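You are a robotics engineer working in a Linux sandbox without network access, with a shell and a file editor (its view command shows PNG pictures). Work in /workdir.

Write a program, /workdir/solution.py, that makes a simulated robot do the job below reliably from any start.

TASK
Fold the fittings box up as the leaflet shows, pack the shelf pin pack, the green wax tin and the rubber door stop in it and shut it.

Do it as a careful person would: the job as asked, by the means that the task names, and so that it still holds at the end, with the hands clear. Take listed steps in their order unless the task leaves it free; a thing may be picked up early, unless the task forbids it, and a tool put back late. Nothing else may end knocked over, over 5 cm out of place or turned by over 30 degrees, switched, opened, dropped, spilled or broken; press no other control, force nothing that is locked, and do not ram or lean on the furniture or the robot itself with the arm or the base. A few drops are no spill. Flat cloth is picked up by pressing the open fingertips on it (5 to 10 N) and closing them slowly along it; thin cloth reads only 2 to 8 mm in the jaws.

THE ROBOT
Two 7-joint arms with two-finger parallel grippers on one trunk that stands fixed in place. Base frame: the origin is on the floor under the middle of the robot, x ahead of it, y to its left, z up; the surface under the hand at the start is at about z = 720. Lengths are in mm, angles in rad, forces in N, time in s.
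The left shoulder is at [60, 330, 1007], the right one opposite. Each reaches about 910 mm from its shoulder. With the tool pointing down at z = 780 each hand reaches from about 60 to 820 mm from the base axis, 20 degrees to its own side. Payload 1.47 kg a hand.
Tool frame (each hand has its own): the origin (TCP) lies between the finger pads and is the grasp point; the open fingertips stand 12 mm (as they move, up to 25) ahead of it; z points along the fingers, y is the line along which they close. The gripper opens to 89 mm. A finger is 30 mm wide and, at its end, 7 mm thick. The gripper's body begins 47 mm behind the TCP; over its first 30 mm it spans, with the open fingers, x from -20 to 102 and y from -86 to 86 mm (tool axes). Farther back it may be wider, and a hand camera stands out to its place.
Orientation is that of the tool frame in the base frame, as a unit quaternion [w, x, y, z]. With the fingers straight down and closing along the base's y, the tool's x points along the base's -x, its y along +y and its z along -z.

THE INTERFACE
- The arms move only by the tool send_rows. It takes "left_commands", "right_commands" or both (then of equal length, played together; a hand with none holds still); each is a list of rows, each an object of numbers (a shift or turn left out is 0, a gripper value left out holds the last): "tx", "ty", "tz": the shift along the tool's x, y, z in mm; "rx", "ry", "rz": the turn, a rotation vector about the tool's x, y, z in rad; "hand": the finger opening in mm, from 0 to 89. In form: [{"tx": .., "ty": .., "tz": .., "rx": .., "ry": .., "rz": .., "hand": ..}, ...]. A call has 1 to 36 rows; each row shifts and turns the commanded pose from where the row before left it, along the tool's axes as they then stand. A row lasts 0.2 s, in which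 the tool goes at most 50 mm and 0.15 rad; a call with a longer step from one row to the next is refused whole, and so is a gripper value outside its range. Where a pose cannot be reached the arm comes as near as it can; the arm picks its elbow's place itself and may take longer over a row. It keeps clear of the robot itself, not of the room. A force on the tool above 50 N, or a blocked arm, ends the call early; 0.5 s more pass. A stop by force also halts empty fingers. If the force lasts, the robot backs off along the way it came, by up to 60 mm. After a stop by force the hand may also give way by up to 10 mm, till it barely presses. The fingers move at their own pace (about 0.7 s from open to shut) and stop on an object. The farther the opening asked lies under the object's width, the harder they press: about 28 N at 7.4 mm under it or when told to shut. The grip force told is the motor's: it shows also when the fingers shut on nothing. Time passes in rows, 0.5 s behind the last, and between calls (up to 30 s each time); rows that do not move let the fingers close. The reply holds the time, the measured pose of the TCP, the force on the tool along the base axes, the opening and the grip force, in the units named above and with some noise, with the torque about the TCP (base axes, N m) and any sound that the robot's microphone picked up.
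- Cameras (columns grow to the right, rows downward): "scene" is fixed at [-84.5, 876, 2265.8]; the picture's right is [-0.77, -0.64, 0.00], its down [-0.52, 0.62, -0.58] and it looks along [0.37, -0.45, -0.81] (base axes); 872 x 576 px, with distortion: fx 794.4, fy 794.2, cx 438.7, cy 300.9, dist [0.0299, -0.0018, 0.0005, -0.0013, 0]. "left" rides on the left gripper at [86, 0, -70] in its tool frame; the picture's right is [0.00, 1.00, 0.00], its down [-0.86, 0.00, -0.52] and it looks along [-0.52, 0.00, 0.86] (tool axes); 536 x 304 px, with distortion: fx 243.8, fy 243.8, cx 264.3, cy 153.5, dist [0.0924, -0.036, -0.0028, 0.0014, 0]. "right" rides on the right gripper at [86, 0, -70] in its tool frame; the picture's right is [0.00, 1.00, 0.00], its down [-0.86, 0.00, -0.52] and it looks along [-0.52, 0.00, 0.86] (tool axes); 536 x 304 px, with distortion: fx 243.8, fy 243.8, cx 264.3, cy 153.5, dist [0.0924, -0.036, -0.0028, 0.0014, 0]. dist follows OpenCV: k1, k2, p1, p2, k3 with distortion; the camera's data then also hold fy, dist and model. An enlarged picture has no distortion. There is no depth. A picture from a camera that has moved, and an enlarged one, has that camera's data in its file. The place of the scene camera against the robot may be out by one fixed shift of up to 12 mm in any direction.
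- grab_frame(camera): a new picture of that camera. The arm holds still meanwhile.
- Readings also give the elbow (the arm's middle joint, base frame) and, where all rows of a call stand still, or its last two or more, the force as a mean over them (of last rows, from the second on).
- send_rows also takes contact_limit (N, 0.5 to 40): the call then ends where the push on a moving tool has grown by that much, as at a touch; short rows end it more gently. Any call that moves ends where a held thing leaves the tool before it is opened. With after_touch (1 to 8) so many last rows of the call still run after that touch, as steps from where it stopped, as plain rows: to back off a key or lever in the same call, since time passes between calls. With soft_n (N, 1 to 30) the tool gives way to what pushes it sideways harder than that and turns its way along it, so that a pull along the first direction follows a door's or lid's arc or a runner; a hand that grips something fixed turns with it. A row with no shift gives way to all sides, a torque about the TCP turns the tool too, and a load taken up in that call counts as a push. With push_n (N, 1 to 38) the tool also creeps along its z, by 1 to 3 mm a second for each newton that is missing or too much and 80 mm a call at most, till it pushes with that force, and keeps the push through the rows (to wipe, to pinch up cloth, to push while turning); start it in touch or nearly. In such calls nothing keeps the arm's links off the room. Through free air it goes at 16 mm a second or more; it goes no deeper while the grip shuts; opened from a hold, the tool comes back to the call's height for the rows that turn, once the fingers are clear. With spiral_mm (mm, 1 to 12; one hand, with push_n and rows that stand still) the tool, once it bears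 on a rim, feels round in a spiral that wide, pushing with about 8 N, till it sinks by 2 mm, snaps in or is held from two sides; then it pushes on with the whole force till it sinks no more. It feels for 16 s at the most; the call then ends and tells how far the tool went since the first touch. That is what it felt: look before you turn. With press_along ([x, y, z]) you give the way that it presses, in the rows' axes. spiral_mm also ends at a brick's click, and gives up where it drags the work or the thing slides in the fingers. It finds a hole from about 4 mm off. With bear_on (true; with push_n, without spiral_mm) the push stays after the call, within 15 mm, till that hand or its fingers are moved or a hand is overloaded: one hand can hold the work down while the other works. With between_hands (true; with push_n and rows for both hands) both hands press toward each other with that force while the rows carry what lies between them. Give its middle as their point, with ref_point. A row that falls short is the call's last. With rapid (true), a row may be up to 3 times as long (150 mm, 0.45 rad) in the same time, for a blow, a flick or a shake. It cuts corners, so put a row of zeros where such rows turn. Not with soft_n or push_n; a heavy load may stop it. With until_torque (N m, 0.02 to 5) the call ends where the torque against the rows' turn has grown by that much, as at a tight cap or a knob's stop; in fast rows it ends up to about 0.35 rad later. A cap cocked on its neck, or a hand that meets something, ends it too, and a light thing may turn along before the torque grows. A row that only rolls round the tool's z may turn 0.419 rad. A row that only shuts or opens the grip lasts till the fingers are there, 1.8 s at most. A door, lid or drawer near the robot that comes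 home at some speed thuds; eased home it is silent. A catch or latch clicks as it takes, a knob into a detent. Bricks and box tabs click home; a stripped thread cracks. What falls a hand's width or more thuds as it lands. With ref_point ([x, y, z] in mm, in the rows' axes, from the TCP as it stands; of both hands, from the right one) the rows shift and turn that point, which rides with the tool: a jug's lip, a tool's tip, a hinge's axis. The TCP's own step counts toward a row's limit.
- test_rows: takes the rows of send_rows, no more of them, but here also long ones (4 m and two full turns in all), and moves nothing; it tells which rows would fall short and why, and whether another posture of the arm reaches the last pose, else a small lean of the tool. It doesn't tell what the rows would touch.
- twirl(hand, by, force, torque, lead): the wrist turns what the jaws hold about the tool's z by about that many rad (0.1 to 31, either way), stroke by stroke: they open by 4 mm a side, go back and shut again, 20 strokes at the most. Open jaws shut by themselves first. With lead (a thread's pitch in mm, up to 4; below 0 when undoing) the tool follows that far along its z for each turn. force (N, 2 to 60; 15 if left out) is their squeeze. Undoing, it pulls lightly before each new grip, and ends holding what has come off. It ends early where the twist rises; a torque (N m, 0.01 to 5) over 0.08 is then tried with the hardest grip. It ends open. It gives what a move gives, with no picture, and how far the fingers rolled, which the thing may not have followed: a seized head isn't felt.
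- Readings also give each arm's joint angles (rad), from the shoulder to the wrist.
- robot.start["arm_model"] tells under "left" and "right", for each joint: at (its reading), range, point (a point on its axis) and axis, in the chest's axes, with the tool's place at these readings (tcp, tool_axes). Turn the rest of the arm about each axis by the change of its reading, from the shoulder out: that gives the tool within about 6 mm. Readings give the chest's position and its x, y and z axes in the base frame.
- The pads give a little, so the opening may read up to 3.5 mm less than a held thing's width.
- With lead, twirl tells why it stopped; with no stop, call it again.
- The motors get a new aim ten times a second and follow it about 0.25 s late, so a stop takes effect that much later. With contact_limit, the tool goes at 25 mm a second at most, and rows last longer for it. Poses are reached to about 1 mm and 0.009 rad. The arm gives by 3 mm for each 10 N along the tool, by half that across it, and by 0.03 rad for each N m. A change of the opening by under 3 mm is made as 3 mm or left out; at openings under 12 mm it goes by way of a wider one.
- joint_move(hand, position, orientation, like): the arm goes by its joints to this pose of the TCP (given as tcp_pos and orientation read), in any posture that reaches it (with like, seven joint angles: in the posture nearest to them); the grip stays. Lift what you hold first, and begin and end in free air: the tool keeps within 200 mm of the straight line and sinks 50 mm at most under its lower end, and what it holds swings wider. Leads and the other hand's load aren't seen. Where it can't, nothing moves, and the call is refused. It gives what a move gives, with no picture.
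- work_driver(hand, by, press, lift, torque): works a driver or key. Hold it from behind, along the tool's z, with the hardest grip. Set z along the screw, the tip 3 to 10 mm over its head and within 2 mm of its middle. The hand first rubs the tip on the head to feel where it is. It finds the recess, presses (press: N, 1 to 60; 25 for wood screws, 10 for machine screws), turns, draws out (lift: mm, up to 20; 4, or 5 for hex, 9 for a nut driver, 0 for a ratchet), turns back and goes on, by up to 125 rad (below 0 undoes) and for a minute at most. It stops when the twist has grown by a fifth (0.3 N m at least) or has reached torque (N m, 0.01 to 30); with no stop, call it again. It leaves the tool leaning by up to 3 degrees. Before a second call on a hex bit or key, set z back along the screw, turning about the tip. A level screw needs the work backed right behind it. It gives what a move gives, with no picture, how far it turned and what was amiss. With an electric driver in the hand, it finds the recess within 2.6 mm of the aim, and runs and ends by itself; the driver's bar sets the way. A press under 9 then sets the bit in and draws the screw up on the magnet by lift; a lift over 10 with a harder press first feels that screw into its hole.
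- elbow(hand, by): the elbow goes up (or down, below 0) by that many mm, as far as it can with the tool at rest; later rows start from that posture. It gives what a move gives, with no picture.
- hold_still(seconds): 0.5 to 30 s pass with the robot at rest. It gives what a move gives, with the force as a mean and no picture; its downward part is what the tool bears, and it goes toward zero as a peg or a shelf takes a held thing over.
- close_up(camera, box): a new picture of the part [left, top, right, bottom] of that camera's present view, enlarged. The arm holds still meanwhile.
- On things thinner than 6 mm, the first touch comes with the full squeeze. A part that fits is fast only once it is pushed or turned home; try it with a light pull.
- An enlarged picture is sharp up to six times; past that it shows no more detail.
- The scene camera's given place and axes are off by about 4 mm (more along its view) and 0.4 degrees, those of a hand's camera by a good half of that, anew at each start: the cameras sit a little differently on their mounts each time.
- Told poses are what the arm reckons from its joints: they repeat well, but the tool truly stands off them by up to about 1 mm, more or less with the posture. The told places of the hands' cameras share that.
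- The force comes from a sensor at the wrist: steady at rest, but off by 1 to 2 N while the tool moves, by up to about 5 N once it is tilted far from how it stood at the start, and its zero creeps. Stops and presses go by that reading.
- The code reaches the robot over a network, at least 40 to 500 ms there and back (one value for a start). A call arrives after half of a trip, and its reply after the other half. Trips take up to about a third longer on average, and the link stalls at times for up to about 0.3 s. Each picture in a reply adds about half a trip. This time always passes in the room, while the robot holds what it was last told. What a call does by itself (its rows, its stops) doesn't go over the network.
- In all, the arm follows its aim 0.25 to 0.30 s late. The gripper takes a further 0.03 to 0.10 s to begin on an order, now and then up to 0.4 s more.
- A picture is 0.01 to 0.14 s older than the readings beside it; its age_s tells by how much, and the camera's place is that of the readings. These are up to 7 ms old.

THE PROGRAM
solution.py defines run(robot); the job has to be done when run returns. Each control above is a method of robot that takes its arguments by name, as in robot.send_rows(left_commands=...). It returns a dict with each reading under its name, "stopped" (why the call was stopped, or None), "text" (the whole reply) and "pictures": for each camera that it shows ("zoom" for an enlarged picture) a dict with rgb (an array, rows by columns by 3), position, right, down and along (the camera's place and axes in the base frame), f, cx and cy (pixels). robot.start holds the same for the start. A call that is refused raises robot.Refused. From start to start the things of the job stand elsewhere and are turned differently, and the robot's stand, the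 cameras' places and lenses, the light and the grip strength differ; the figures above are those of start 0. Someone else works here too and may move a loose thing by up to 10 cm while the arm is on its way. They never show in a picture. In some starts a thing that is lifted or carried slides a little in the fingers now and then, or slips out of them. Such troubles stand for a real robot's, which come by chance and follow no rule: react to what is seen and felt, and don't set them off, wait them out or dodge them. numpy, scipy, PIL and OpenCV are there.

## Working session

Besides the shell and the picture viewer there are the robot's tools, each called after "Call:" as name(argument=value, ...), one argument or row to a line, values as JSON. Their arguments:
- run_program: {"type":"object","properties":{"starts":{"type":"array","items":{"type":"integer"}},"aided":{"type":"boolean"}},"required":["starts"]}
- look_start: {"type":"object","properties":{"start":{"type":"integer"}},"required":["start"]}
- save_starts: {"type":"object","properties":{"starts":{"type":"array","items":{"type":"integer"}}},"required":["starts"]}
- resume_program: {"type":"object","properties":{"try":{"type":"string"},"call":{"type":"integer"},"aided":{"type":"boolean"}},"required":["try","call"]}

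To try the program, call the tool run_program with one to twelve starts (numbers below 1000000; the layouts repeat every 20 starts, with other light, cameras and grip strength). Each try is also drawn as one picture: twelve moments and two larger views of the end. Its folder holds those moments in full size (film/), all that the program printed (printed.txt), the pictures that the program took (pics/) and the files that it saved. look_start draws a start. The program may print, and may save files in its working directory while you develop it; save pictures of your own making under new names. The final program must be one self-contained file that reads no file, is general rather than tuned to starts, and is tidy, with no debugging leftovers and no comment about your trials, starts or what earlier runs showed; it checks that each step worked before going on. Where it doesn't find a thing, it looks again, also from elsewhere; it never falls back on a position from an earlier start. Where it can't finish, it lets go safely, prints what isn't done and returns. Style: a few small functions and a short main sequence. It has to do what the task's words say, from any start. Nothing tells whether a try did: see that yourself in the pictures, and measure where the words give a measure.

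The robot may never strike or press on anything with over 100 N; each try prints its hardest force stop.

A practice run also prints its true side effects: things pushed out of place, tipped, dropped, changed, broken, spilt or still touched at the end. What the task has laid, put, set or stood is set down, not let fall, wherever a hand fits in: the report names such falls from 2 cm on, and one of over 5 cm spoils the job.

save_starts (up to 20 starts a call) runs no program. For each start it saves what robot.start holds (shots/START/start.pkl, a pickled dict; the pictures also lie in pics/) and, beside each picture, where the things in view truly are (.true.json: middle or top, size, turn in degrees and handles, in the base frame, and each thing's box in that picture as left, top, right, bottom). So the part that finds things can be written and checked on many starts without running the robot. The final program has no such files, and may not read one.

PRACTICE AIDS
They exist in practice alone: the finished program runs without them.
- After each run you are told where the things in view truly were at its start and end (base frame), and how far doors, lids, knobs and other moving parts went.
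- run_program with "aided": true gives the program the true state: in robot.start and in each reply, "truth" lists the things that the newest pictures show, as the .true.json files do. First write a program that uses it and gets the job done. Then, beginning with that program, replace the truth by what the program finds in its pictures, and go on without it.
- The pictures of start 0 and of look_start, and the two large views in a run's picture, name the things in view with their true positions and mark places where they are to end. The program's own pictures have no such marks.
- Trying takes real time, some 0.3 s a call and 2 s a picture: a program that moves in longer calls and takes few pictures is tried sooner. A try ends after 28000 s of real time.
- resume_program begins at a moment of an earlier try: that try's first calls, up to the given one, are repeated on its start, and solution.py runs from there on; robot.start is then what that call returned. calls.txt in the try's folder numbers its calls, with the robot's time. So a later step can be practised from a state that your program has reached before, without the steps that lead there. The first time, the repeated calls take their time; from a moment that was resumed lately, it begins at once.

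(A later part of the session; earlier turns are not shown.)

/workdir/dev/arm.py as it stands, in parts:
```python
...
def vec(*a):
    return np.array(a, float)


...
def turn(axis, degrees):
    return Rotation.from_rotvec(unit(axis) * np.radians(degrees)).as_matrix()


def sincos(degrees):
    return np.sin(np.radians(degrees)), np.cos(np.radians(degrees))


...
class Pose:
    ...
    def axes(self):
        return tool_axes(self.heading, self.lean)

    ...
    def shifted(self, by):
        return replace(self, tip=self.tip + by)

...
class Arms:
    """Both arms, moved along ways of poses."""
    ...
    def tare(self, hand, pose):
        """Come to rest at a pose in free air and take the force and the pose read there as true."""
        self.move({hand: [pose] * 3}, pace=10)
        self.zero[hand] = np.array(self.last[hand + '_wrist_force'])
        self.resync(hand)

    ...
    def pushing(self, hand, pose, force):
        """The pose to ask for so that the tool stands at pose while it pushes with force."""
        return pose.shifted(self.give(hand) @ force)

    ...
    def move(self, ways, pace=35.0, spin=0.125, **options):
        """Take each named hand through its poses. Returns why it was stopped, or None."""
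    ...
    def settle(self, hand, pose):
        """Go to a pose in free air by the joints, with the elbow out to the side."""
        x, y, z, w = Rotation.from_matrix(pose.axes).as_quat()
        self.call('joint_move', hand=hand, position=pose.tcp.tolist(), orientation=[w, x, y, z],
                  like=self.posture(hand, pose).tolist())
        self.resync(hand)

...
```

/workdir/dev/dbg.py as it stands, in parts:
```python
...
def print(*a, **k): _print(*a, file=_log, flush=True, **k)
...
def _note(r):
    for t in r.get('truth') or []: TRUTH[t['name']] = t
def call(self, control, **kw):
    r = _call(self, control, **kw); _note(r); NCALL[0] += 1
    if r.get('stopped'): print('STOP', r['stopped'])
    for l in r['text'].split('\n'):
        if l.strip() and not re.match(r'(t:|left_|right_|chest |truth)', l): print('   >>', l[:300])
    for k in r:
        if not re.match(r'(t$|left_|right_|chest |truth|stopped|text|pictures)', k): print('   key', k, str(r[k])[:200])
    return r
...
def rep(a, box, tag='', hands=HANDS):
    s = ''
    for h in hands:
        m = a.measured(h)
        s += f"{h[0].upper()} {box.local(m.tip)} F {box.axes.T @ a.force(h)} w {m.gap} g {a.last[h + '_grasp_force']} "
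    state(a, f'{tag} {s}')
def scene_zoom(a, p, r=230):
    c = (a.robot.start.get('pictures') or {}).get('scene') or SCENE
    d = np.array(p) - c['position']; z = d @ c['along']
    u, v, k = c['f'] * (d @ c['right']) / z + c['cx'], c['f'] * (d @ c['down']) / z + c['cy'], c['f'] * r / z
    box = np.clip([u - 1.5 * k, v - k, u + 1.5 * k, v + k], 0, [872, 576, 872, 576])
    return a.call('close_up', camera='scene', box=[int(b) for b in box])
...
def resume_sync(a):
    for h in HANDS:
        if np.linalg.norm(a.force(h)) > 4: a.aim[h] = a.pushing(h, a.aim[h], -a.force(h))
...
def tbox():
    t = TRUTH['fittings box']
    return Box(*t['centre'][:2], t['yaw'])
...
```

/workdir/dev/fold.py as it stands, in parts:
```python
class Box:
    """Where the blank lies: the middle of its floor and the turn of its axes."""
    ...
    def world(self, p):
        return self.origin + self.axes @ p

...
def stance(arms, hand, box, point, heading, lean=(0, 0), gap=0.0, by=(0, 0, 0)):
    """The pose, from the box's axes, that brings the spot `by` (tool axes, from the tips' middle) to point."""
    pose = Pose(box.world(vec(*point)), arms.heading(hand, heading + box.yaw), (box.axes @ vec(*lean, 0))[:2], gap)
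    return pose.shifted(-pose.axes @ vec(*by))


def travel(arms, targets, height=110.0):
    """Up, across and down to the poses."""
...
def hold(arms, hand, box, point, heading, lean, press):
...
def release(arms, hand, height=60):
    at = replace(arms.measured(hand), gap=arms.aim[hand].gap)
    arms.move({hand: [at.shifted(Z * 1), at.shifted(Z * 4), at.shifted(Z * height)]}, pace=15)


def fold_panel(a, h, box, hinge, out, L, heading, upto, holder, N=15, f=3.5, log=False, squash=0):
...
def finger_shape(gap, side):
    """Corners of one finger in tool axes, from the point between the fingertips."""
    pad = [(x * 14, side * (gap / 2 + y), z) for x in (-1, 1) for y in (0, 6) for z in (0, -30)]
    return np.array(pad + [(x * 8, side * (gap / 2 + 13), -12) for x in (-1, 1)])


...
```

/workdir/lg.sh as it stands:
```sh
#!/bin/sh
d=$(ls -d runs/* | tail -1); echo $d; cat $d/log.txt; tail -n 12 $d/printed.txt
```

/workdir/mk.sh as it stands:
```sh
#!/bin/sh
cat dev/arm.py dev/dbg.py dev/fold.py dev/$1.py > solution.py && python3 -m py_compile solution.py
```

```bash
cd /workdir && sed -i 's/(t:|left_|right_|chest |truth)/(t:|left_|right_|chest |truth|.* joints allow)/; s/(t\$|left_|right_|chest |truth|stopped|text|pictures)/(t$|left_|right_|chest |truth|stopped|text|pictures|.* joints allow)/' dev/dbg.py && grep -n "joint_move\|hold_still\|close_up" runs/046_start1/calls.txt | tail -20; cat runs/046_start1/log.txt | cut -c1-230; cat runs/049_start1/log.txt | cut -c1-230; sed -n '/^def run/,$p' runs/050_start1/solution.py; cat runs/050_start1/log.txt | cut -c1-230
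```

```text
1:1 0.1 s close_up
67:67 191.4 s close_up
108:108 271.2 s close_up
111:111 278.1 s close_up
198:198 462.9 s joint_move
212:212 494.1 s hold_still
216:216 506.9 s joint_move
248:248 555.9 s hold_still
251:251 563.0 s close_up
hold L [ 29.6 140.5   3.2] F [ 0.4 -2.2 31.1] w 0.0 g 20.3 R [-139.9  229.2  129.7] F [-0.   0.4  0.1] w 0.0 g 21.4  [7] t 471.8 box [516.0, -20.0, 722.0] -179.0 0 | inner_wall=90.6 Lback_ear=89.9 Lside=89.7 Rback_ear=83.5 Rlid_wi
down L [ 29.6 140.5   3.2] F [ 0.3 -1.9 30.7] w 0.0 g 20.6 R [-146.1  214.3    1.6] F [ 2.4 -0.2  7.3] w 0.0 g 21.0  [10] t 476.8 box [516.0, -20.0, 722.0] -179.0 0 | 
press L [ 30.  140.7   3.1] F [ 6.8 -0.7 30. ] w 0.0 g 20.5 R [-141.1  215.7    1.9] F [-13.    0.4   1.3] w 0.0 g 20.9  [12] t 480.0 box [516.0, -20.0, 722.0] -179.0 0 | 
press L [ 30.  140.7   3.1] F [ 6.7 -0.8 30.1] w 0.0 g 20.6 R [-140.9  215.8    1.9] F [-13.6   0.6   0.9] w 0.0 g 20.9  [13] t 481.3 box [516.0, -20.0, 722.0] -179.0 0 | 
45 L [ 30.2 140.9   3.1] F [ 6.5 -0.6 29.8] w 0.0 g 20.8 R [-130.6  216.8   26.3] F [-12.3   1.6   4.8] w 0.0 g 20.3  [14] t 484.8 box [516.0, -21.0, 722.0] -180.0 0 | Llid_wing=42.8
157 L [ 30.2 140.8   3.2] F [ 1.3 -0.7 29.5] w 0.0 g 20.9 R [-76.4 215.8  15. ] F [-0.7  1.6  4. ] w 0.0 g 21.4  [15] t 489.5 box [516.0, -21.0, 722.0] -180.0 0 | Llid_wing=157.6
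off L [ 30.2 140.8   3.2] F [ 1.4 -0.7 29.4] w 0.0 g 20.8 R [-131.2  214.6   59.4] F [-0.1  0.1  0.1] w 0.0 g 21.4  [17] t 497.9 box [516.0, -21.0, 722.0] -180.0 0 | Llid_wing=87.5
released L [ 30.3 140.9 122.5] F [-0.2 -0.1  0.1] w 0.0 g 21.3 R [-131.9  214.7   59.3] F [0.1 0.1 0.1] w 0.0 g 20.8  [18] t 500.8 box [516.0, -21.0, 721.0] -180.0 0 | 
[0.496, 0.663, -0.777, 1.587, -2.635, -1.103, -0.412]
hold L [ -0.6 135.4   3.2] F [-1.1  0.  28.7] w 0.0 g 20.8 R [ -0.  309.8 130.3] F [0. 0. 0.] w 0.0 g 21.2  [26] t 516.7 box [516.0, -21.0, 721.0] -180.0 0 | 
down L [ -0.7 135.4   3.2] F [-1.2  0.3 28.3] w 0.0 g 20.7 R [  0.5 312.1   1.6] F [ 0.7 -1.4  6.4] w 0.0 g 21.5  [29] t 521.4 box [516.0, -21.0, 721.0] -180.0 0 | 
press L [ -0.6 135.4   3.1] F [-0.8 -7.8 30.2] w 0.0 g 21.1 R [  0.2 305.9   1.7] F [-1.9 12.2  1.3] w 0.0 g 20.9  [31] t 525.3 box [516.0, -21.0, 721.0] -180.0 0 | 
press L [ -0.6 135.4   3.1] F [-0.8 -7.9 30.4] w 0.0 g 21.3 R [  0.2 305.3   1.7] F [-1.4 15.9  1.3] w 0.0 g 20.9  [32] t 526.8 box [516.0, -21.0, 721.0] -180.0 0 | 
press L [ -0.6 135.4   3.1] F [-0.6 -8.  30.4] w 0.0 g 21.1 R [  0.2 305.2   1.7] F [-0.6 17.5  1.4] w 0.0 g 20.9  [33] t 528.1 box [516.0, -21.0, 721.0] -180.0 0 | 
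5 L [ -0.6 135.4   3.1] F [-0.7 -7.8 30.4] w 0.0 g 20.7 R [  0.2 305.    4.3] F [ 0.9 17.3 -0.1] w 0.0 g 21.0  [34] t 529.4 box [516.0, -21.0, 721.0] -180.0 0 | lid_flap=4.3
10 L [ -0.6 135.3   3.1] F [-0.7 -8.  30.5] w 0.0 g 20.8 R [  0.3 304.4   7.7] F [-0.9 17.6 -0.1] w 0.0 g 20.9  [35] t 530.5 box [516.0, -21.0, 721.0] -180.0 0 | lid_flap=9.8
15 L [ -0.6 135.3   3.1] F [-0.6 -8.1 30.5] w 0.0 g 20.7 R [  0.3 303.8  10.9] F [-0.8 17.6 -0.3] w 0.0 g 20.5  [36] t 531.6 box [516.0, -21.0, 721.0] -180.0 0 | lid_flap=14.9
20 L [ -0.6 135.3   3.1] F [-0.6 -8.  30.3] w 0.0 g 21.3 R [  0.3 303.   13. ] F [-0.4 17.3  0.6] w 0.0 g 21.1  [37] t 532.7 box [516.0, -21.0, 721.0] -180.0 0 | lid_flap=18.4
28 L [ -0.6 135.3   3.1] F [-0.9 -7.9 30.3] w 0.0 g 20.3 R [  0.3 301.7  16.4] F [ 0.  16.5  2.4] w 0.0 g 20.7  [38] t 534.0 box [516.0, -21.0, 721.0] -180.0 0 | lid_flap=24.7
35 L [ -0.6 135.3   3.1] F [-0.5 -8.1 30.3] w 0.0 g 21.0 R [  0.4 299.2  20.5] F [-0.5 16.9  4.8] w 0.0 g 20.8  [39] t 535.0 box [516.0, -21.0, 721.0] -180.0 0 | lid_flap=31.8
45 L [ -0.6 135.3   3.1] F [-0.9 -8.  30.3] w 0.0 g 21.1 R [  0.4 297.   23.8] F [ 0.  16.7  7.1] w 0.0 g 20.6  [40] t 536.4 box [516.0, -21.0, 721.0] -180.0 0 | lid_flap=38.1
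55 L [ -0.6 135.3   3.2] F [-1.1 -0.1 28.4] w 0.0 g 20.8 R [  0.4 295.4  25.6] F [ 0.8 16.3  8.2] w 0.0 g 20.9  [41] t 537.6 box [516.0, -20.0, 722.0] -180.0 0 | lid_flap=42.2
65 L [ -0.6 135.2   3.2] F [-1.2 -0.1 28.5] w 0.0 g 21.3 R [  0.3 292.4  28.5] F [ 1.8 15.7 10.9] w 0.0 g 20.6  [42] t 538.7 box [516.0, -20.0, 721.0] -180.0 0 | lid_flap=48.5
80 L [ -0.6 135.2   3.2] F [-1.6  0.2 28.2] w 0.0 g 21.3 R [  0.4 282.2  35. ] F [ 4.6 10.2 14.1] w 0.0 g 21.1  [43] t 540.2 box [516.0, -20.0, 721.0] -180.0 0 | lid_flap=68.5
90 L [ -0.6 135.2   3.2] F [-1.6  0.3 28.2] w 0.0 g 20.9 R [  0.4 271.9  37.7] F [ 6.4  5.7 15.8] w 0.0 g 21.1  [44] t 541.7 box [516.0, -20.0, 721.0] -180.0 0 | lid_flap=85.1
105 L [ -0.6 135.2   3.1] F [-1.2  0.  28.5] w 0.0 g 20.8 R [  0.2 263.4  31.2] F [0.  3.3 5. ] w 0.0 g 21.0  [45] t 543.2 box [516.0, -20.0, 721.0] -180.0 0 | lid_flap=104.6
120 L [ -0.6 135.2   3.1] F [-1.2  0.  28.6] w 0.0 g 20.6 R [  0.2 256.1  27.9] F [-0.2  2.2  4.2] w 0.0 g 20.7  [46] t 544.7 box [516.0, -20.0, 721.0] -180.0 0 | lid_flap=120.2
130 L [ -0.6 135.2   3.1] F [-1.2 -0.1 28.5] w 0.0 g 20.5 R [  0.1 252.5  25.5] F [-0.5  1.8  4. ] w 0.0 g 21.1  [47] t 546.0 box [516.0, -20.0, 721.0] -180.0 0 | lid_flap=128.5
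140 L [ -0.6 135.2   3.1] F [-1.1  0.  28.6] w 0.0 g 21.1 R [  0.2 248.6  22. ] F [-0.8  2.3  3.2] w 0.0 g 21.1  [48] t 547.3 box [516.0, -20.0, 721.0] -180.0 0 | lid_flap=138.7
150 L [ -0.6 135.2   3.1] F [-1.3  0.  28.6] w 0.0 g 21.2 R [  0.2 245.8  18.1] F [-0.2  0.7  4.1] w 0.0 g 21.3  [49] t 548.6 box [516.0, -20.0, 721.0] -180.0 0 | lid_flap=148.5
160 L [ -0.6 135.2   3.1] F [-1.2 -0.1 28.5] w 0.0 g 21.2 R [  0.2 243.7  14.2] F [-0.9 -0.3  4. ] w 0.0 g 20.8  [50] t 549.9 box [516.0, -20.0, 721.0] -180.0 0 | lid_flap=158.5
170 L [ -0.6 135.2   3.2] F [-1.4  0.1 28.5] w 0.0 g 20.7 R [  0.2 241.9   8.8] F [-0.1 -1.4  4. ] w 0.0 g 21.3  [51] t 551.2 box [516.0, -20.0, 721.0] -180.0 0 | lid_flap=169.8
off L [ -0.6 135.2   3.1] F [-1.2  0.  28.5] w 0.0 g 20.9 R [  0.6 297.3  57.8] F [ 0.1 -0.   0. ] w 0.0 g 20.4  [53] t 560.0 box [516.0, -20.0, 721.0] -180.0 0 | lid_flap=85.0
released L [ -1.1 135.7 122.6] F [0.2 0.3 0.2] w 0.0 g 20.6 R [  0.  297.8  57.8] F [0. 0. 0.] w 0.0 g 20.3  [54] t 562.9 box [516.0, -20.0, 721.0] -180.0 0 | 
[-1.88, 1.13, 1.39, 2.41, -0.29, 0.97, -1.72]
[-1.869, 1.131, 1.464, 2.489, -0.272, 0.899, -1.63]
hold L [-39.9 -69.2  48.5] F [-0.6 -0.1 27.6] w 0.0 g 20.8 R [ 97.2 258.  125.4] F [2.2 1.8 0.3] w 0.0 g 20.8  [7] t 578.7 box [516.0, -20.0, 721.0] -180.0 0 | front_wall=90.4 inner_wall=90.6 Lback_ear=89.9 Llid_wing=87.5 Lside=89
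pinch L [-39.9 -69.3  48.5] F [-0.6 -0.2 27.6] w 0.0 g 20.9 R [ 96.9 175.9  17.7] F [-0.3 -0.9  0.7] w 2.8 g 24.1  [10] t 584.4 box [516.0, -20.0, 721.0] -180.0 0 | Rlid_wing=90.1
5 L [-39.9 -69.4  48.5] F [-0.4 -0.4 27.6] w 0.0 g 21.1 R [ 97.  174.2  26. ] F [ 0.3 -2.8 -2. ] w 2.8 g 24.6  [11] t 585.7 box [516.0, -20.0, 722.0] -180.0 0 | back_wall=4.1 lid=0.7
10 L [-39.9 -69.6  48.5] F [-0.4 -0.5 27.6] w 0.0 g 20.8 R [ 96.5 172.4  34.4] F [ 1.  -0.7 -1.5] w 2.8 g 24.8  [12] t 587.0 box [517.0, -21.0, 722.0] -180.0 1 | back_wall=6.8 lid=2.7 Rlid_wing=90.7
20 L [-40.1 -70.5  48.6] F [ 0.4 -2.2 28.5] w 0.0 g 21.2 R [ 96.3 166.3  50.9] F [ 1.6  1.1 -1.7] w 2.8 g 25.1  [13] t 588.5 box [517.0, -21.0, 724.0] -179.0 2 | back_wall=11.9 lid=6.3
30 L [-40.2 -70.8  48.6] F [ 0.5 -3.1 28.8] w 0.0 g 20.8 R [ 96.2 157.6  65.5] F [ 1.6  4.3 -1.3] w 2.8 g 25.0  [14] t 590.0 box [517.0, -21.0, 725.0] -179.0 2 | back_wall=20.2 lid=7.7
45 L [-40.3 -70.2  48.6] F [-0.3 -1.9 28.2] w 0.0 g 20.8 R [ 96.5 137.9  84. ] F [-1.3  3.5 -1.3] w 2.8 g 25.0  [15] t 592.0 box [517.0, -20.0, 724.0] -180.0 2 | back_wall=40.5 lid=3.5 Rback_ear=85.4
60 L [-40.2 -70.1  48.7] F [-0.5 -1.5 28. ] w 0.0 g 20.9 R [ 95.9 114.   96.9] F [-1.4  2.1 -1.2] w 2.8 g 25.0  [16] t 593.9 box [517.0, -20.0, 723.0] -180.0 1 | back_wall=57.5 lid=1.8 Rback_ear=87.1
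75 L [-40.3 -69.9  48.6] F [ 0.  -1.  28.2] w 0.0 g 21.3 R [ 95.7  86.9 103.1] F [-2.1  1.2 -1.1] w 2.8 g 25.2  [17] t 595.8 box [517.0, -20.0, 722.0] -180.0 1 | back_wall=74.1 lid=1.1 Rback_ear=88.4
85 L [-40.3 -69.8  48.6] F [-0.9 -0.3 27.4] w 0.0 g 20.3 R [ 95.5  68.9 103.2] F [-2.3  1.6 -0.8] w 2.8 g 24.2  [18] t 597.3 box [517.0, -20.0, 722.0] -180.0 0 | back_wall=84.8 lid=0.4 Rback_ear=89.2
90 L [-40.3 -69.8  48.6] F [-0.5 -0.5 27.7] w 0.0 g 21.0 R [ 95.5  60.1 102.3] F [-2.4  1.3 -1. ] w 2.8 g 25.3  [19] t 598.6 box [517.0, -20.0, 722.0] -180.0 0 | back_wall=89.4 lid=1.0
[0.099, 0.628, 0.883, 1.82, -0.771, 1.564, -0.272]
off L [-40.3 -69.6  48.6] F [-0.6 -0.4 27.6] w 0.0 g 20.9 R [ 96.  133.2 259.2] F [-2.  -1.1 -0.1] w 39.9 g 0.1  [21] t 605.3 box [517.0, -20.0, 721.0] -180.0 0 | back_wall=35.7 lid=-1.1
def run(robot):
    a = Arms(robot); _note(robot.start); resume_sync(a)
    a.aim['left'].gap = 0
    box = Box(517, -20, 180)
    h = 'right'
    U = box.axes @ Y
    def at(y, z, lean=0, push=0, down=0, nrm=(1, 0)):
        s, c = sincos(lean)
        return a.pushing(h, stance(a, h, box, (30, y + 3.5 * nrm[0] + 12 * c - 3.5 * s, z + 3.5 * nrm[1] - 12 * s - 3.5 * c + 1.5), 90, (0, lean)), -U * push - Z * down)
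    def first(t):
        s, c = sincos(t)
        if t <= 65: return at(76.5 + 190 * c + 1.5 * s + 25 * 0.27 * -1, 1.5 + 190 * s - 25, 15, 1)
        r = np.interp(t, [65, 90], [160, 128])
        return at(76.5 + r * c + 1.5 * s, 1.5 + r * s, 15, 1.5)
    def second(t):
        s, c = sincos(t)
        return at(76.5 - 80 * s + 1.5 * c, 46.2 + 80 * c + 1.5 * s, 15, 3 * c + 1, 3 * s, (c, s))
    a.settle(h, at(270, 200, 15)); a.move({h: [replace(a.aim[h], gap=0), at(270, 80, 15)]}); print(a.last['right_joint angles'])
    a.tare(h, at(270, 80, 15)); rep(a, box, 'start')
    for t in (30, 40, 50, 60, 65, 75, 85, 90):
        a.move({h: [first(t)] * 2}, pace=6); rep(a, box, t)
    for t in (10, 20, 30, 40, 50, 60, 65, 70, 75, 80):
        a.move({h: [second(t)] * 2}, pace=5); rep(a, box, t)
    scene_zoom(a, box.world(vec(0, 0, 50)), 150)
    a.call('close_up', camera='left', box=[130, 100, 400, 304])
[-1.354, 0.466, 1.293, 2.37, -0.291, 0.686, 1.716]
start L [-39.3 -69.8  48.6] F [-0.6 -0.8 27.7] w 0.0 g 21.1 R [ 30.5 284.2  75.1] F [0. 0. 0.] w 0.0 g 22.3  [3] t 612.2 box [517.0, -20.0, 721.0] -180.0 0 | back_wall=35.7 front_wall=90.4 inner_wall=90.5 Lback_ear=89.9 Llid_wing=
30 L [-39.3 -69.7  48.6] F [-0.5 -0.7 27.6] w 0.0 g 20.8 R [ 29.7 249.1  66.8] F [-0.1 -0.1  0. ] w 0.0 g 22.5  [4] t 614.5 box [517.0, -20.0, 721.0] -180.0 0 | 
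40 L [-39.3 -69.7  48.6] F [-0.6 -0.6 27.6] w 0.0 g 20.4 R [ 29.3 229.8  94.4] F [ 0.   0.  -0.1] w 0.0 g 22.5  [5] t 616.6 box [517.0, -20.0, 721.0] -180.0 0 | back_wall=40.6 lid=-0.4
50 L [-39.3 -69.7  48.6] F [-0.5 -0.7 27.6] w 0.0 g 21.0 R [ 29.9 207.3 117.5] F [ 0.1  0.2 -0.2] w 0.0 g 22.9  [6] t 618.7 box [517.0, -20.0, 721.0] -180.0 0 | back_wall=49.4 lid=1.0
60 L [-39.3 -69.7  48.6] F [-0.6 -0.6 27.5] w 0.0 g 20.7 R [ 30.  180.  136.5] F [ 0.2  0.3 -0.3] w 0.0 g 23.0  [7] t 620.8 box [517.0, -20.0, 721.0] -180.0 0 | back_wall=58.5 lid=2.4
65 L [-39.3 -69.7  48.6] F [-0.6 -0.6 27.6] w 0.0 g 20.5 R [ 29.7 164.9 144.4] F [ 0.1  0.4 -0.1] w 0.0 g 21.9  [8] t 622.3 box [517.0, -20.0, 721.0] -180.0 0 | back_wall=63.2 lid=3.1
75 L [-39.3 -69.7  48.6] F [-0.6 -0.8 27.7] w 0.0 g 20.7 R [ 29.5 130.1 139.4] F [-0.   0.5 -0.3] w 0.0 g 23.0  [9] t 624.4 box [517.0, -20.0, 721.0] -180.0 0 | back_wall=72.5 lid=4.5
85 L [-39.3 -69.7  48.6] F [-0.5 -0.8 27.6] w 0.0 g 20.6 R [ 30.1 103.5 131.1] F [-0.1  0.8  0.1] w 0.0 g 22.3  [10] t 626.3 box [517.0, -20.0, 721.0] -180.0 0 | back_wall=82.2 lid=5.1
90 L [-39.3 -69.7  48.6] F [-0.5 -0.6 27.7] w 0.0 g 20.6 R [ 29.8  91.1 125. ] F [-0.2  0.8  0.3] w 0.0 g 22.5  [11] t 627.8 box [517.0, -20.0, 721.0] -180.0 0 | back_wall=87.2 lid=5.7
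10 L [-39.2 -69.7  48.6] F [-0.5 -0.6 27.6] w 0.0 g 21.1 R [ 30.4  76.7 121. ] F [-0.7  1.6  0.3] w 0.0 g 22.6  [12] t 629.5 box [517.0, -20.0, 722.0] -180.0 0 | back_wall=90.6 lid=10.8
20 L [-39.2 -69.8  48.6] F [-0.6 -0.7 27.8] w 0.0 g 21.2 R [ 30.8  63.1 118.3] F [ 0.1  1.9 -0.1] w 0.0 g 22.0  [13] t 631.0 box [517.0, -20.0, 722.0] -180.0 0 | lid=20.7
30 L [-39.2 -69.7  48.6] F [-0.5 -0.7 27.6] w 0.0 g 20.8 R [ 29.9  50.1 113.2] F [0.1 1.9 0.2] w 0.0 g 21.7  [14] t 632.5 box [517.0, -20.0, 722.0] -180.0 0 | lid=30.5
40 L [-39.2 -69.7  48.6] F [-0.5 -0.9 27.6] w 0.0 g 20.5 R [ 30.6  38.8 105.5] F [0.1 1.4 0.7] w 0.0 g 22.3  [15] t 634.0 box [517.0, -20.0, 721.0] -180.0 0 | lid=40.2
50 L [-39.2 -69.7  48.6] F [-0.4 -0.7 27.7] w 0.0 g 21.2 R [30.3 28.1 95.9] F [0.3 1.6 0.5] w 0.0 g 22.3  [16] t 635.5 box [517.0, -20.0, 721.0] -180.0 0 | lid=50.3
60 L [-39.2 -69.7  48.6] F [-0.3 -0.8 28. ] w 0.0 g 20.8 R [30.2 19.7 85.1] F [-0.2  1.2  0.8] w 0.0 g 22.1  [17] t 636.9 box [517.0, -20.0, 721.0] -180.0 0 | lid=59.8
65 L [-39.2 -70.2  48.6] F [-0.5 -1.7 27.7] w 0.0 g 21.6 R [31.  16.8 80.5] F [2.5 3.8 5.7] w 0.0 g 22.1  [18] t 638.2 box [517.0, -20.0, 721.0] -180.0 0 | lid=63.3
70 L [-39.8 -70.6  48.5] F [-0.7 -2.5 26.9] w 0.0 g 20.4 R [30.9 16.5 79.9] F [ 8.2 13.2 20.5] w 0.0 g 22.0  [19] t 639.5 box [517.0, -20.0, 721.0] -180.0 0 | front_wall=89.3 Lback_ear=92.5 lid_flap=84.1 Rback_ear=92.6
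75 L [-39.8 -70.6  48.3] F [-1.3 -2.8 25.7] w 0.0 g 20.5 R [30.7 15.9 79.6] F [14.4 21.9 35.7] w 0.0 g 22.4  [20] t 640.8 box [517.0, -20.0, 721.0] -180.0 0 | inner_wall=88.0 Lback_ear=102.3 Rback_ear=102.4 wall_top=91.1
STOP stopped in row 2 (right hand): the force on the tool passed its limit at 59 N (the readings are from after the stop); the commanded pose is now the measured one
80 L [-40.1 -71.4  49.4] F [ 1.7 -2.2  5. ] w 0.0 g 20.8 R [29.6 15.1 80.5] F [2.  3.4 5.7] w 0.0 g 22.4  [21] t 641.9 box [517.0, -19.0, 721.0] -180.0 0 | inner_wall=86.8 Lback_ear=103.5 lid_flap=85.2 Rback_ear=103.5 wall_top=92.
```

```bash
cd /workdir && cat >> dev/fold.py <<'E'
def crease_back(a, box):
    h = 'right'
    def wing(t, gap, back=0, pull=0):
        R = turn(X, t)
        p = stance(a, h, box, vec(97, 76.5, 1.5) + R @ vec(0, 100, 16.5), 270, (0, 55 - t), gap)
        return a.pushing(h, p.shifted(-p.axes[:, 2] * back), box.axes @ R @ Y * pull)
    a.settle(h, wing(0, 40, 100).shifted(Z * 50))
    hold(a, 'left', box, (-40, -70.5, 48), 0, (0, -30), 28); rep(a, box, 'hold')
    a.move({h: [wing(0, 40, 60)] * 3})
    a.tare(h, wing(0, 40))
    a.move({h: [wing(0, 0)] * 5}); rep(a, box, 'pinch')
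    a.move({h: [wing(t, 0, 0, 3) for t in (5, 10, 20, 30, 45, 60, 75, 85, 90, 90)]}, pace=8, spin=0.08); rep(a, box, 90)
    a.move({h: [wing(t, 0) for t in (75, 60, 50)] + [wing(50, 40)] * 4 + [wing(50, 40, 70), wing(50, 40, 70).shifted(Z * 100)]}, pace=12); rep(a, box, 'off')


def shut_lid(a, box):
    h = 'right'
    U = box.axes @ Y
    def at(y, z, lean=0, push=0, down=0, nrm=(1, 0)):
        s, c = sincos(lean)
        return a.pushing(h, stance(a, h, box, (30, y + 3.5 * nrm[0] + 12 * c - 3.5 * s, z + 3.5 * nrm[1] - 12 * s - 3.5 * c + 1.5), 90, (0, lean)), -U * push - Z * down)
    def first(t):
        s, c = sincos(t)
        if t <= 65: return at(76.5 + 190 * c + 1.5 * s + 25 * 0.27 * -1, 1.5 + 190 * s - 25, 15, 1)
        r = np.interp(t, [65, 90], [160, 128])
        return at(76.5 + r * c + 1.5 * s, 1.5 + r * s, 15, 1.5)
    def second(t):
        s, c = sincos(t)
        return at(76.5 - 80 * s + 1.5 * c, 46.2 + 80 * c + 1.5 * s, 15, 1.8 * c, 1.8 * s, (c, s))
    def tuck(t, m, r=20, off=0):
        s, c = sincos(t); sm, cm = sincos(m)
        p = vec(76.5 - 143.8 * s, 46.2 + 143.8 * c) + r * vec(-sm, cm) + vec(cm, sm) * (1.5 + off + 3.9 * abs(cm + sm))
        return stance(a, 'left', box, (-40, *p), 0, (0, -45))
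    a.settle(h, at(270, 200, 15)); a.move({h: [replace(a.aim[h], gap=0), at(270, 80, 15)]})
    a.tare(h, at(270, 80, 15)); rep(a, box, 'start')
    a.move({h: [first(t) for t in (30, 40, 50, 60, 65, 75, 85, 90, 90)]}, pace=8); rep(a, box, 'up')
    a.move({h: [second(t) for t in (10, 20, 30, 40, 50, 50)]}, pace=5); rep(a, box, 50)
    release(a, 'left', 8); a.move({'left': [stance(a, 'left', box, (-40, -125, 75), 0, (0, -45))] * 2}, pace=10); rep(a, box, 'free')
    a.move({h: [second(t) for t in (55, 60, 68, 68)]}, pace=5); rep(a, box, 68)
    a.move({'left': [tuck(68, 105, 24, 25)] * 2}, pace=10)
    for m in range(105, 181, 15):
        a.move({'left': [tuck(68, m, 24)] * 2}, pace=3); rep(a, box, m)
    for t in (71, 74, 77):
        a.move({h: [second(t)] * 2, 'left': [tuck(t, 180, 20)] * 2}, pace=2); rep(a, box, t)
    a.move({'left': [tuck(77, 180, 15, 30)] * 2}, pace=5); rep(a, box, 'away')
    for t in (84, 88, 92):
        a.move({h: [second(t)] * 2}, pace=2); rep(a, box, t)
    for dz in (6, 5, 5, 60):
        a.move({h: [a.aim[h].shifted(Z * dz)] * 3}, pace=5); rep(a, box, 'up')
    for i in range(3):
        a.call('hold_still', seconds=20); rep(a, box, 'later')
E
cat > dev/e21.py <<'E'
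def run(robot):
    a = Arms(robot); _note(robot.start)
    a.aim['left'].gap = 0; a.aim['right'].gap = 0
    box = Box(516, -21, 180)
    a.settle('right', stance(a, 'right', box, (0, 310, 130), 0)); print(a.last['right_joint angles'])
    hold(a, 'left', box, (0, 135), 0, (0, -25), 30); rep(a, box, 'hold')
    fold_panel(a, 'right', box, (0, 265), (0, 1), 36, 0, 105, 'left', N=18, f=5.5)
    release(a, 'left', 120); rep(a, box, 'released')
    travel(a, {'right': stance(a, 'right', box, (0, 310, 130), 0)})
    box = tbox()
    crease_back(a, box)
    shut_lid(a, tbox())
    scene_zoom(a, box.world(vec(0, 0, 50)), 150)
E
./mk.sh e21
```

```text
(no output)
```

Call:
resume_program(
  try="046_start1",
  call=215,
  aided=true,
)

```text
start 1: the program ran to its end; ended at 699 s after 61 calls; force stops 0; side effects: fb box lid is still touched; picture: runs/053_start1/film.png
truly, at the start (base frame, mm): fittings box middle [538.0, -135.0, 722.0], turned -157.0 degrees; shelf pin pack middle [634.0, 244.0, 733.0], turned 9.0 degrees; fittings box inside top [539.0, -136.0, 723.0], turned -157.0 degrees; green wax tin middle [458.0, 93.0, 732.0], turned -17.0 degrees; rubber door stop middle [559.0, 119.0, 735.0], turned -4.0 degrees; fittings box right side middle [424.0, -184.0, 722.0], turned to -0.0 degrees (shut 90.0, open 0.0); fittings box inner wall middle [478.0, 3.0, 722.0], turned to 0.0 degrees (shut 90.0, open 0.0); watch cushion middle [433.0, 370.0, 737.0], turned -90.0 degrees; fittings box right front ear middle [384.0, -91.0, 722.0], turned to -0.0 degrees (shut 90.0, open 0.0); fittings box right back ear middle [464.0, -275.0, 722.0], turned to 0.0 degrees (shut 90.0, open 0.0); watch cushion middle [513.0, 370.0, 737.0],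 turned -90.0 degrees; fittings box wall top middle [488.0, -20.0, 722.0], turned to 0.0 degrees (shut 90.0, open 0.0); fittings box front wall middle [498.0, -44.0, 722.0], turned to -0.0 degrees (shut 90.0, open 0.0); fittings box back wall middle [577.0, -226.0, 722.0], turned to -0.1 degrees (shut 90.0, open 0.0); watch cushion middle [593.0, 370.0, 737.0], turned -90.0 degrees; fittings box left front ear middle [611.0, 8.0, 722.0], turned to -0.0 degrees (shut 90.0, open 0.0)
truly, at the end (base frame, mm): fittings box middle [516.0, -27.0, 721.0], turned 178.0 degrees; fittings box lid middle [516.0, -54.0, 809.0], turned to 62.5 degrees (shut 90.0, open 0.0); fittings box lid flap middle [518.0, 20.0, 857.0], turned to 22.6 degrees (shut 90.0, open 0.0); fittings box wall top middle [519.0, 47.0, 767.0], turned to 88.6 degrees (shut 90.0, open 0.0); fittings box front wall middle [519.0, 50.0, 744.0], turned to 89.3 degrees (shut 90.0, open 0.0); fittings box inner wall middle [519.0, 43.0, 745.0], turned to 90.4 degrees (shut 90.0, open 0.0); fittings box right lid wing middle [419.0, -38.0, 797.0], turned to 90.5 degrees (shut 90.0, open 0.0); fittings box right front ear middle [446.0, 49.0, 744.0], turned to 89.6 degrees (shut 90.0, open 0.0); fittings box right side middle [415.0, -24.0, 744.0], turned to 89.6 degrees (shut 90.0, open 0.0); fittings box back wall middle [514.0, -107.0, 744.0], turned to 80.2 degrees (shut 90.0, open 0.0); fittings box left lid wing middle [614.0, -44.0, 797.0], turned to 87.6 degrees (shut 90.0, open 0.0); fittings box right back ear middle [438.0, -98.0, 744.0], turned to 89.0 degrees (shut 90.0, open 0.0); fittings box left side middle [618.0, -30.0, 744.0], turned to 89.6 degrees (shut 90.0, open 0.0); fittings box left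 back ear middle [590.0, -103.0, 744.0], turned to 88.9 degrees (shut 90.0, open 0.0); watch cushion middle [513.0, 370.0, 737.0], turned -90.0 degrees; box leaflet middle [851.0, 189.0, 846.0], turned -85.0 degrees
truly, parts that move: fittings box right side turns from 90 (shut) to 0 (open) degrees: -0 at the start, -0 to 89.6 on the way, 89.6 at the end; fittings box inner wall turns from 90 (shut) to 0 (open) degrees: 0 at the start, 0 to 90.6 on the way, 90.4 at the end; fittings box right front ear turns from 90 (shut) to 0 (open) degrees: -0 at the start, -0 to 89.6 on the way, 89.6 at the end; fittings box right back ear turns from 90 (shut) to 0 (open) degrees: 0 at the start, 0 to 91.9 on the way, 89 at the end; fittings box wall top turns from 90 (shut) to 0 (open) degrees: 0 at the start, 0 to 88.7 on the way, 88.6 at the end; fittings box front wall turns from 90 (shut) to 0 (open) degrees: -0 at the start, -0 to 89.3 on the way, 89.3 at the end; fittings box back wall turns from 90 (shut) to 0 (open) degrees: -0.1 at the start, -0.1 to 90.7 on the way, 80.2 at the end; fittings box left front ear turns from 90 (shut) to 0 (open) degrees: -0 at the start, -0 to -0 on the way, -0 at the end
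```

```bash
cd /workdir && ./lg.sh | cut -c1-250
```

```text
runs/053_start1
[-1.314, 0.346, 1.365, 2.22, -0.436, 0.895, -2.822]
hold L [  0.6 135.5   3.3] F [ 0.7 -0.1 30.5] w 0.0 g 21.3 R [  0.1 309.7 130. ] F [-0.   0.1  0. ] w 0.0 g 20.9  [7] t 518.1 box [516.0, -21.0, 721.0] -180.0 0 | inner_wall=90.6 Lback_ear=89.9 Llid_wing=87.5 Lside=89.7 Rback_ear=83.5 Rlid_wing=99.6 
down L [  0.6 135.5   3.3] F [ 0.5  0.  30.2] w 0.0 g 20.9 R [  0.4 312.9   0.7] F [2.5 0.8 6.5] w 0.0 g 20.2  [10] t 523.8 box [516.0, -21.0, 721.0] -180.0 0 | 
press L [  0.6 135.6   3.2] F [ 0.  -7.6 30.4] w 0.0 g 20.6 R [  0.2 306.    0.6] F [ 1.9 14.4  3.8] w 0.0 g 20.8  [12] t 527.4 box [516.0, -21.0, 721.0] -180.0 0 | 
press L [  0.6 135.6   3.2] F [-0.2 -7.5 30.4] w 0.0 g 20.7 R [  0.2 305.8   0.6] F [ 2.8 15.8  4.3] w 0.0 g 21.0  [13] t 528.9 box [516.0, -21.0, 721.0] -180.0 0 | 
press L [  0.6 135.6   3.2] F [ 0.1 -7.6 30.5] w 0.0 g 20.6 R [  0.2 305.6   0.6] F [ 1.9 17.2  3.9] w 0.0 g 20.9  [14] t 530.2 box [516.0, -21.0, 721.0] -180.0 0 | 
45 L [  0.6 135.5   3.2] F [ 0.  -7.8 30.4] w 0.0 g 21.0 R [  0.3 297.   22.8] F [ 1.2 17.2  7.9] w 0.0 g 21.1  [15] t 533.7 box [516.0, -21.0, 721.0] -180.0 0 | lid_flap=39.1
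105 L [  0.6 135.4   3.3] F [ 0.7 -0.5 30.4] w 0.0 g 20.9 R [  0.6 263.   29.8] F [1.6 3.5 2.7] w 0.0 g 21.0  [16] t 536.4 box [516.0, -20.0, 721.0] -180.0 0 | lid_flap=105.9
off L [  0.6 135.4   3.3] F [ 0.5 -0.4 30.2] w 0.0 g 20.5 R [  0.3 298.1  57.6] F [ 0.1  0.1 -0.2] w 0.0 g 20.9  [18] t 543.8 box [516.0, -20.0, 721.0] -180.0 0 | lid_flap=60.6
released L [  0.2 136.6 123.7] F [-0.3  0.1 -0.4] w 0.0 g 21.0 R [ -0.1 297.9  57.1] F [ 0.1  0.  -0.1] w 0.0 g 20.8  [19] t 546.7 box [516.0, -20.0, 721.0] -180.0 0 | 
hold L [-40.  -69.2  48.6] F [ 1.3 -1.2 28.6] w 0.0 g 20.8 R [ 96.9 258.4 125.5] F [ 2.   1.1 -0.2] w 0.0 g 21.5  [26] t 559.9 box [516.0, -20.0, 721.0] -180.0 0 | 
pinch L [-40.  -69.1  48.6] F [ 1.3 -1.1 28.6] w 0.0 g 20.6 R [ 97.1 176.1  17.8] F [-0.8 -0.4  0. ] w 2.8 g 25.4  [29] t 565.6 box [516.0, -20.0, 721.0] -180.0 0 | Rlid_wing=90.0
90 L [-40.4 -69.2  48.6] F [ 0.6 -0.9 28.3] w 0.0 g 21.3 R [ 95.9  61.1 101.8] F [-2.8  1.1 -0.9] w 2.8 g 24.6  [30] t 572.5 box [517.0, -20.0, 722.0] -180.0 0 | back_wall=89.5 lid=0.8 Rback_ear=89.5
off L [-40.4 -69.1  48.6] F [ 0.4 -0.8 27.9] w 0.0 g 20.9 R [ 95.3 134.3 258.8] F [-1.8 -1.2  0. ] w 39.9 g 0.1  [31] t 579.1 box [517.0, -20.0, 721.0] -180.0 0 | back_wall=33.8 lid=-0.8
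start L [-39.4 -69.1  48.6] F [ 0.4 -0.8 28. ] w 0.0 g 21.0 R [ 30.2 284.2  74.5] F [0. 0. 0.] w 0.0 g 22.7  [34] t 586.3 box [517.0, -20.0, 721.0] -180.0 0 | 
up L [-39.5 -69.1  48.6] F [ 0.5 -0.8 28.2] w 0.0 g 20.9 R [ 30.4  91.7 123.5] F [0.3 0.8 0.3] w 0.0 g 21.8  [35] t 594.8 box [517.0, -20.0, 721.0] -180.0 0 | back_wall=87.1 lid=5.9
50 L [-39.6 -70.2  48.6] F [ 1.6 -3.7 27.8] w 0.0 g 20.7 R [29.7 32.4 98.8] F [ 3.6 10.6 11.1] w 0.0 g 21.8  [36] t 598.7 box [517.0, -20.0, 721.0] -180.0 0 | back_wall=90.6 lid=46.4 lid_flap=55.8 Rback_ear=90.1
free L [ -40.6 -124.5   76.1] F [ 0.2 -0.3 -0.1] w 0.0 g 20.9 R [29.8 28.8 95.5] F [0.5 0.7 1.5] w 0.0 g 21.4  [38] t 602.5 box [517.0, -19.0, 721.0] 180.0 0 | lid=49.7 lid_flap=48.5
68 L [ -40.5 -124.5   75.8] F [-0.  -0.3  0. ] w 0.0 g 21.1 R [29.3 14.9 74.3] F [-1.1  0.3  1.6] w 0.0 g 21.9  [39] t 604.8 box [518.0, -18.0, 721.0] 180.0 0 | lid=67.4
105 L [-40.4 -81.2  98.5] F [-0.3 -0.4  0.4] w 0.0 g 20.8 R [29.8 14.8 74.2] F [-0.1  0.4  1.2] w 0.0 g 22.6  [41] t 609.8 box [518.0, -18.0, 721.0] 180.0 0 | 
120 L [-40.1 -79.6  90.1] F [ 0.1 -0.4  0.3] w 0.0 g 21.0 R [29.8 14.7 74.1] F [0.  0.3 0.9] w 0.0 g 22.0  [42] t 611.2 box [518.0, -18.0, 721.0] 180.0 0 | lid_flap=52.9
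135 L [-40.2 -75.7  84.6] F [-0.1 -0.6  1. ] w 0.0 g 20.9 R [29.8 14.5 73.8] F [-0.1 -0.2 -0.1] w 0.0 g 22.3  [43] t 612.7 box [518.0, -18.0, 721.0] 180.0 0 | lid_flap=65.7
150 L [-40.3 -71.6  80.9] F [ 0.1 -0.8  1. ] w 0.0 g 21.5 R [29.8 14.7 73.9] F [-0.1 -0.2  0. ] w 0.0 g 22.4  [44] t 614.0 box [518.0, -18.0, 721.0] 180.0 0 | back_wall=84.9 lid=74.7 lid_flap=66.6
165 L [-40.2 -68.   78.1] F [-0.6 -1.8  1.2] w 0.0 g 21.0 R [29.8 14.7 73.9] F [-0.1 -0.2  0. ] w 0.0 g 23.0  [45] t 615.3 box [517.0, -22.0, 721.0] 179.0 0 | Lback_ear=89.2 lid=75.6 lid_flap=67.6 Rback_ear=89.2
180 L [-40.  -63.1  76.4] F [ 0.4 -1.8  0.9] w 0.0 g 21.4 R [29.8 14.7 74. ] F [-0.2 -0.1  0.1] w 0.0 g 22.9  [46] t 616.6 box [516.0, -27.0, 721.0] 178.0 0 | 
71 L [-40.3 -65.3  73. ] F [ 0.1 -0.8  0.4] w 0.0 g 21.3 R [29.3 12.9 70.3] F [-0.3  0.1  0.9] w 0.0 g 22.1  [47] t 618.1 box [516.0, -27.0, 721.0] 178.0 0 | back_wall=86.5 lid=76.9 lid_flap=64.0
74 L [-40.5 -67.4  66.3] F [ 0.3 -1.1  0.7] w 0.0 g 20.6 R [29.4 11.4 66.7] F [ 0.3 -0.   0.9] w 0.0 g 22.0  [48] t 619.8 box [516.0, -27.0, 721.0] 178.0 0 | back_wall=88.0 lid=78.4 lid_flap=62.1
77 L [-40.2 -69.   58.4] F [ 0.1 -0.4  0.2] w 0.0 g 21.4 R [29.7 10.1 62.7] F [-0.8 -0.5  2. ] w 0.0 g 21.8  [49] t 621.5 box [516.0, -27.0, 721.0] 178.0 0 | back_wall=89.2 lid=80.8 lid_flap=60.9
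away L [-40.2 -98.4  62.9] F [ 0.1 -0.5  0.2] w 0.0 g 21.1 R [29.9 10.2 62.5] F [-0.3 -0.1  1.6] w 0.0 g 22.5  [50] t 623.8 box [516.0, -27.0, 721.0] 178.0 0 | 
84 L [-40.3 -98.5  63. ] F [ 0.1 -0.4  0.3] w 0.0 g 21.5 R [29.7  8.3 56.1] F [2.3 1.8 8.8] w 0.0 g 22.0  [51] t 625.7 box [516.0, -27.0, 721.0] 178.0 0 | back_wall=90.6 Lback_ear=90.1 lid=85.6 lid_flap=37.5 Rback_ear=90.1
88 L [-40.1 -98.5  63.2] F [-0.  -0.5  0.3] w 0.0 g 20.8 R [29.6  8.  54.7] F [ 5.8  4.8 18. ] w 0.0 g 21.6  [52] t 627.2 box [516.0, -27.0, 721.0] 178.0 0 | lid=86.6 lid_flap=26.3
92 L [-40.  -98.4  63.3] F [-0.  -0.4  0.2] w 0.0 g 21.3 R [29.5  7.6 53. ] F [ 8.7  7.3 26. ] w 0.0 g 22.0  [53] t 628.7 box [516.0, -27.0, 721.0] 178.0 0 | Lback_ear=90.7 lid=88.0 lid_flap=3.3 Rback_ear=90.8
up L [-40.2 -98.4  63.1] F [-0.  -0.6  0.2] w 0.0 g 21.0 R [29.4  7.4 53.2] F [ 4.5  3.9 14.3] w 0.0 g 22.3  [54] t 630.2 box [516.0, -27.0, 721.0] 178.0 0 | Lback_ear=91.8 Rback_ear=91.9
up L [-40.4 -98.5  63. ] F [-0.  -0.5  0.3] w 0.0 g 21.4 R [29.4  7.8 54.5] F [1.2 1.1 4.9] w 0.0 g 21.9  [55] t 631.7 box [516.0, -27.0, 721.0] 178.0 0 | lid=87.4 lid_flap=13.5
up L [-40.4 -98.5  63.6] F [-0.  -0.4  0.2] w 0.0 g 21.2 R [29.4  7.5 58. ] F [-0.2  0.   1.2] w 0.0 g 22.3  [56] t 633.2 box [516.0, -27.0, 721.0] 178.0 0 | Lback_ear=90.1 lid=84.6 lid_flap=22.4
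up L [-40.4 -98.5  63.6] F [ 0.1 -0.4  0.2] w 0.0 g 21.1 R [ 29.5   7.9 117.7] F [0.1 0.3 0.1] w 0.0 g 22.6  [57] t 636.9 box [516.0, -27.0, 721.0] 178.0 0 | back_wall=80.2 Lback_ear=88.9 lid=62.5 Rback_ear=89.0
later L [-40.4 -98.5  63.6] F [ 0.1 -0.4  0.2] w 0.0 g 20.8 R [ 29.5   7.8 117.6] F [-0.2  0.1  0.3] w 0.0 g 22.7  [58] t 657.5 box [516.0, -27.0, 721.0] 178.0 0 | 
later L [-40.4 -98.5  63.6] F [-0.  -0.5  0.3] w 0.0 g 20.8 R [ 29.5   7.8 117.6] F [-0.1  0.3  0.2] w 0.0 g 23.1  [59] t 678.2 box [516.0, -27.0, 721.0] 178.0 0 | 
later L [-40.4 -98.5  63.6] F [ 0.1 -0.4  0.4] w 0.0 g 21.3 R [ 29.5   7.8 117.6] F [0.  0.1 0.2] w 0.0 g 22.4  [60] t 698.9 box [516.0, -27.0, 721.0] 178.0 0 | 
   >> 2.75 times; it has an f, cx and cy of its own
   key 2.75 times; it has an f, cx and cy of its own 
```

```bash
cd /workdir && python3 - <<'E'
s=open('dev/fold.py').read()
s=s[:s.index('def shut_lid')]
s+='''def shut_lid(a, box):
    h = 'right'
    def behind(wall, lid, r, gap, lean=45):
        """The front finger on the lid's outer face, r from the lid's crease."""
        (sw, cw), (s, c) = sincos(wall), sincos(wall + lid)
        along, out = vec(0, c, s), vec(0, s, -c)
        pose = stance(a, h, box, (0, 0, 0), 180, (0, lean), gap)
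        tool = box.axes.T @ pose.axes
        side = -np.sign(tool[1, 1])
        corners = finger_shape(gap, side) @ tool.T
        p = vec(0, 76.5 + 44.7 * cw, 1.5 + 44.7 * sw) + along * (r - tool[:, 1] @ along * side * gap / 2) + out * (1.5 - (corners @ out).min())
        return pose.shifted(box.axes @ p)
    def astride(lid):
        s, c = sincos(96 - lid)
        return stance(a, h, box, (0, 79 - 42.5 * c, 37 + 42.5 * s), 180, (0, 96 - lid), 85)
    def tuck(t, m, r=20, off=0):
        s, c = sincos(t); sm, cm = sincos(m)
        p = vec(77.5 - 143.8 * s, 46.2 + 143.8 * c) + r * vec(-sm, cm) + vec(cm, sm) * (1.5 + off + 3.9 * abs(cm + sm))
        return stance(a, 'left', box, (0, *p), 0, (0, -45))
    a.settle(h, behind(25, 0, 170, 0).shifted(Z * 100 + box.axes @ Y * 30)); print(a.last['right_joint angles'])
    a.move({h: [behind(25, 0, 170, 0).shifted(Z * 100 + box.axes @ Y * 30), behind(25, 0, 170, 0)]})
    a.tare(h, behind(25, 0, 120, 0)); rep(a, box, 'start')
    for w in (35, 50, 70, 90):
        a.move({h: [behind(w, 0, 120, 0)] * 2}, pace=10); rep(a, box, w)
    for t, r, g in ((15, 110, 40), (30, 90, 85)):
        a.move({h: [behind(90, t, r, g)] * 2}, pace=6); rep(a, box, t)
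    release(a, 'left', 8); a.move({'left': [stance(a, 'left', box, (0, -125, 75), 0, (0, -45))] * 2}, pace=10); rep(a, box, 'free')
    for t, r in ((42, 76), (50, 72)):
        a.move({h: [behind(90, t, r, 85)] * 2}, pace=6); rep(a, box, t)
    for t in (55, 60, 68):
        a.move({h: [astride(t)] * 2}, pace=5); rep(a, box, t)
    a.move({'left': [tuck(68, 120, 24, 25)] * 2}, pace=10)
    for m in range(120, 181, 15):
        a.move({'left': [tuck(68, m, 24)] * 2}, pace=3); rep(a, box, m)
    for t in (71, 74, 77):
        a.move({h: [astride(t)] * 2, 'left': [tuck(t, 180, 20)] * 2}, pace=2); rep(a, box, t)
    a.move({'left': [tuck(77, 180, 15, 30)] * 2}, pace=5); rep(a, box, 'away')
    for t in (84, 88, 92):
        a.move({h: [astride(t)] * 2}, pace=2); rep(a, box, t)
    a.move({h: [astride(92).shifted(box.axes @ Y * 4)] * 2}, pace=2); rep(a, box, 'back')
    for dz in (6, 5, 5, 60):
        a.move({h: [a.aim[h].shifted(Z * dz)] * 3}, pace=5); rep(a, box, 'up')
    for i in range(3):
        a.call('hold_still', seconds=20); rep(a, box, 'later')
'''
open('dev/fold.py','w').write(s)
E
cat > dev/e22.py <<'E'
def run(robot):
    a = Arms(robot); _note(robot.start); resume_sync(a)
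    a.aim['left'].gap = 0
    box = Box(517, -20, 180)
    shut_lid(a, box)
    scene_zoom(a, box.world(vec(0, 0, 50)), 150)
E
./mk.sh e22; grep -n " 579\.\| 572\." runs/053_start1/calls.txt
```

```text
245:245 572.5 s send_rows
246:246 579.1 s send_rows
```

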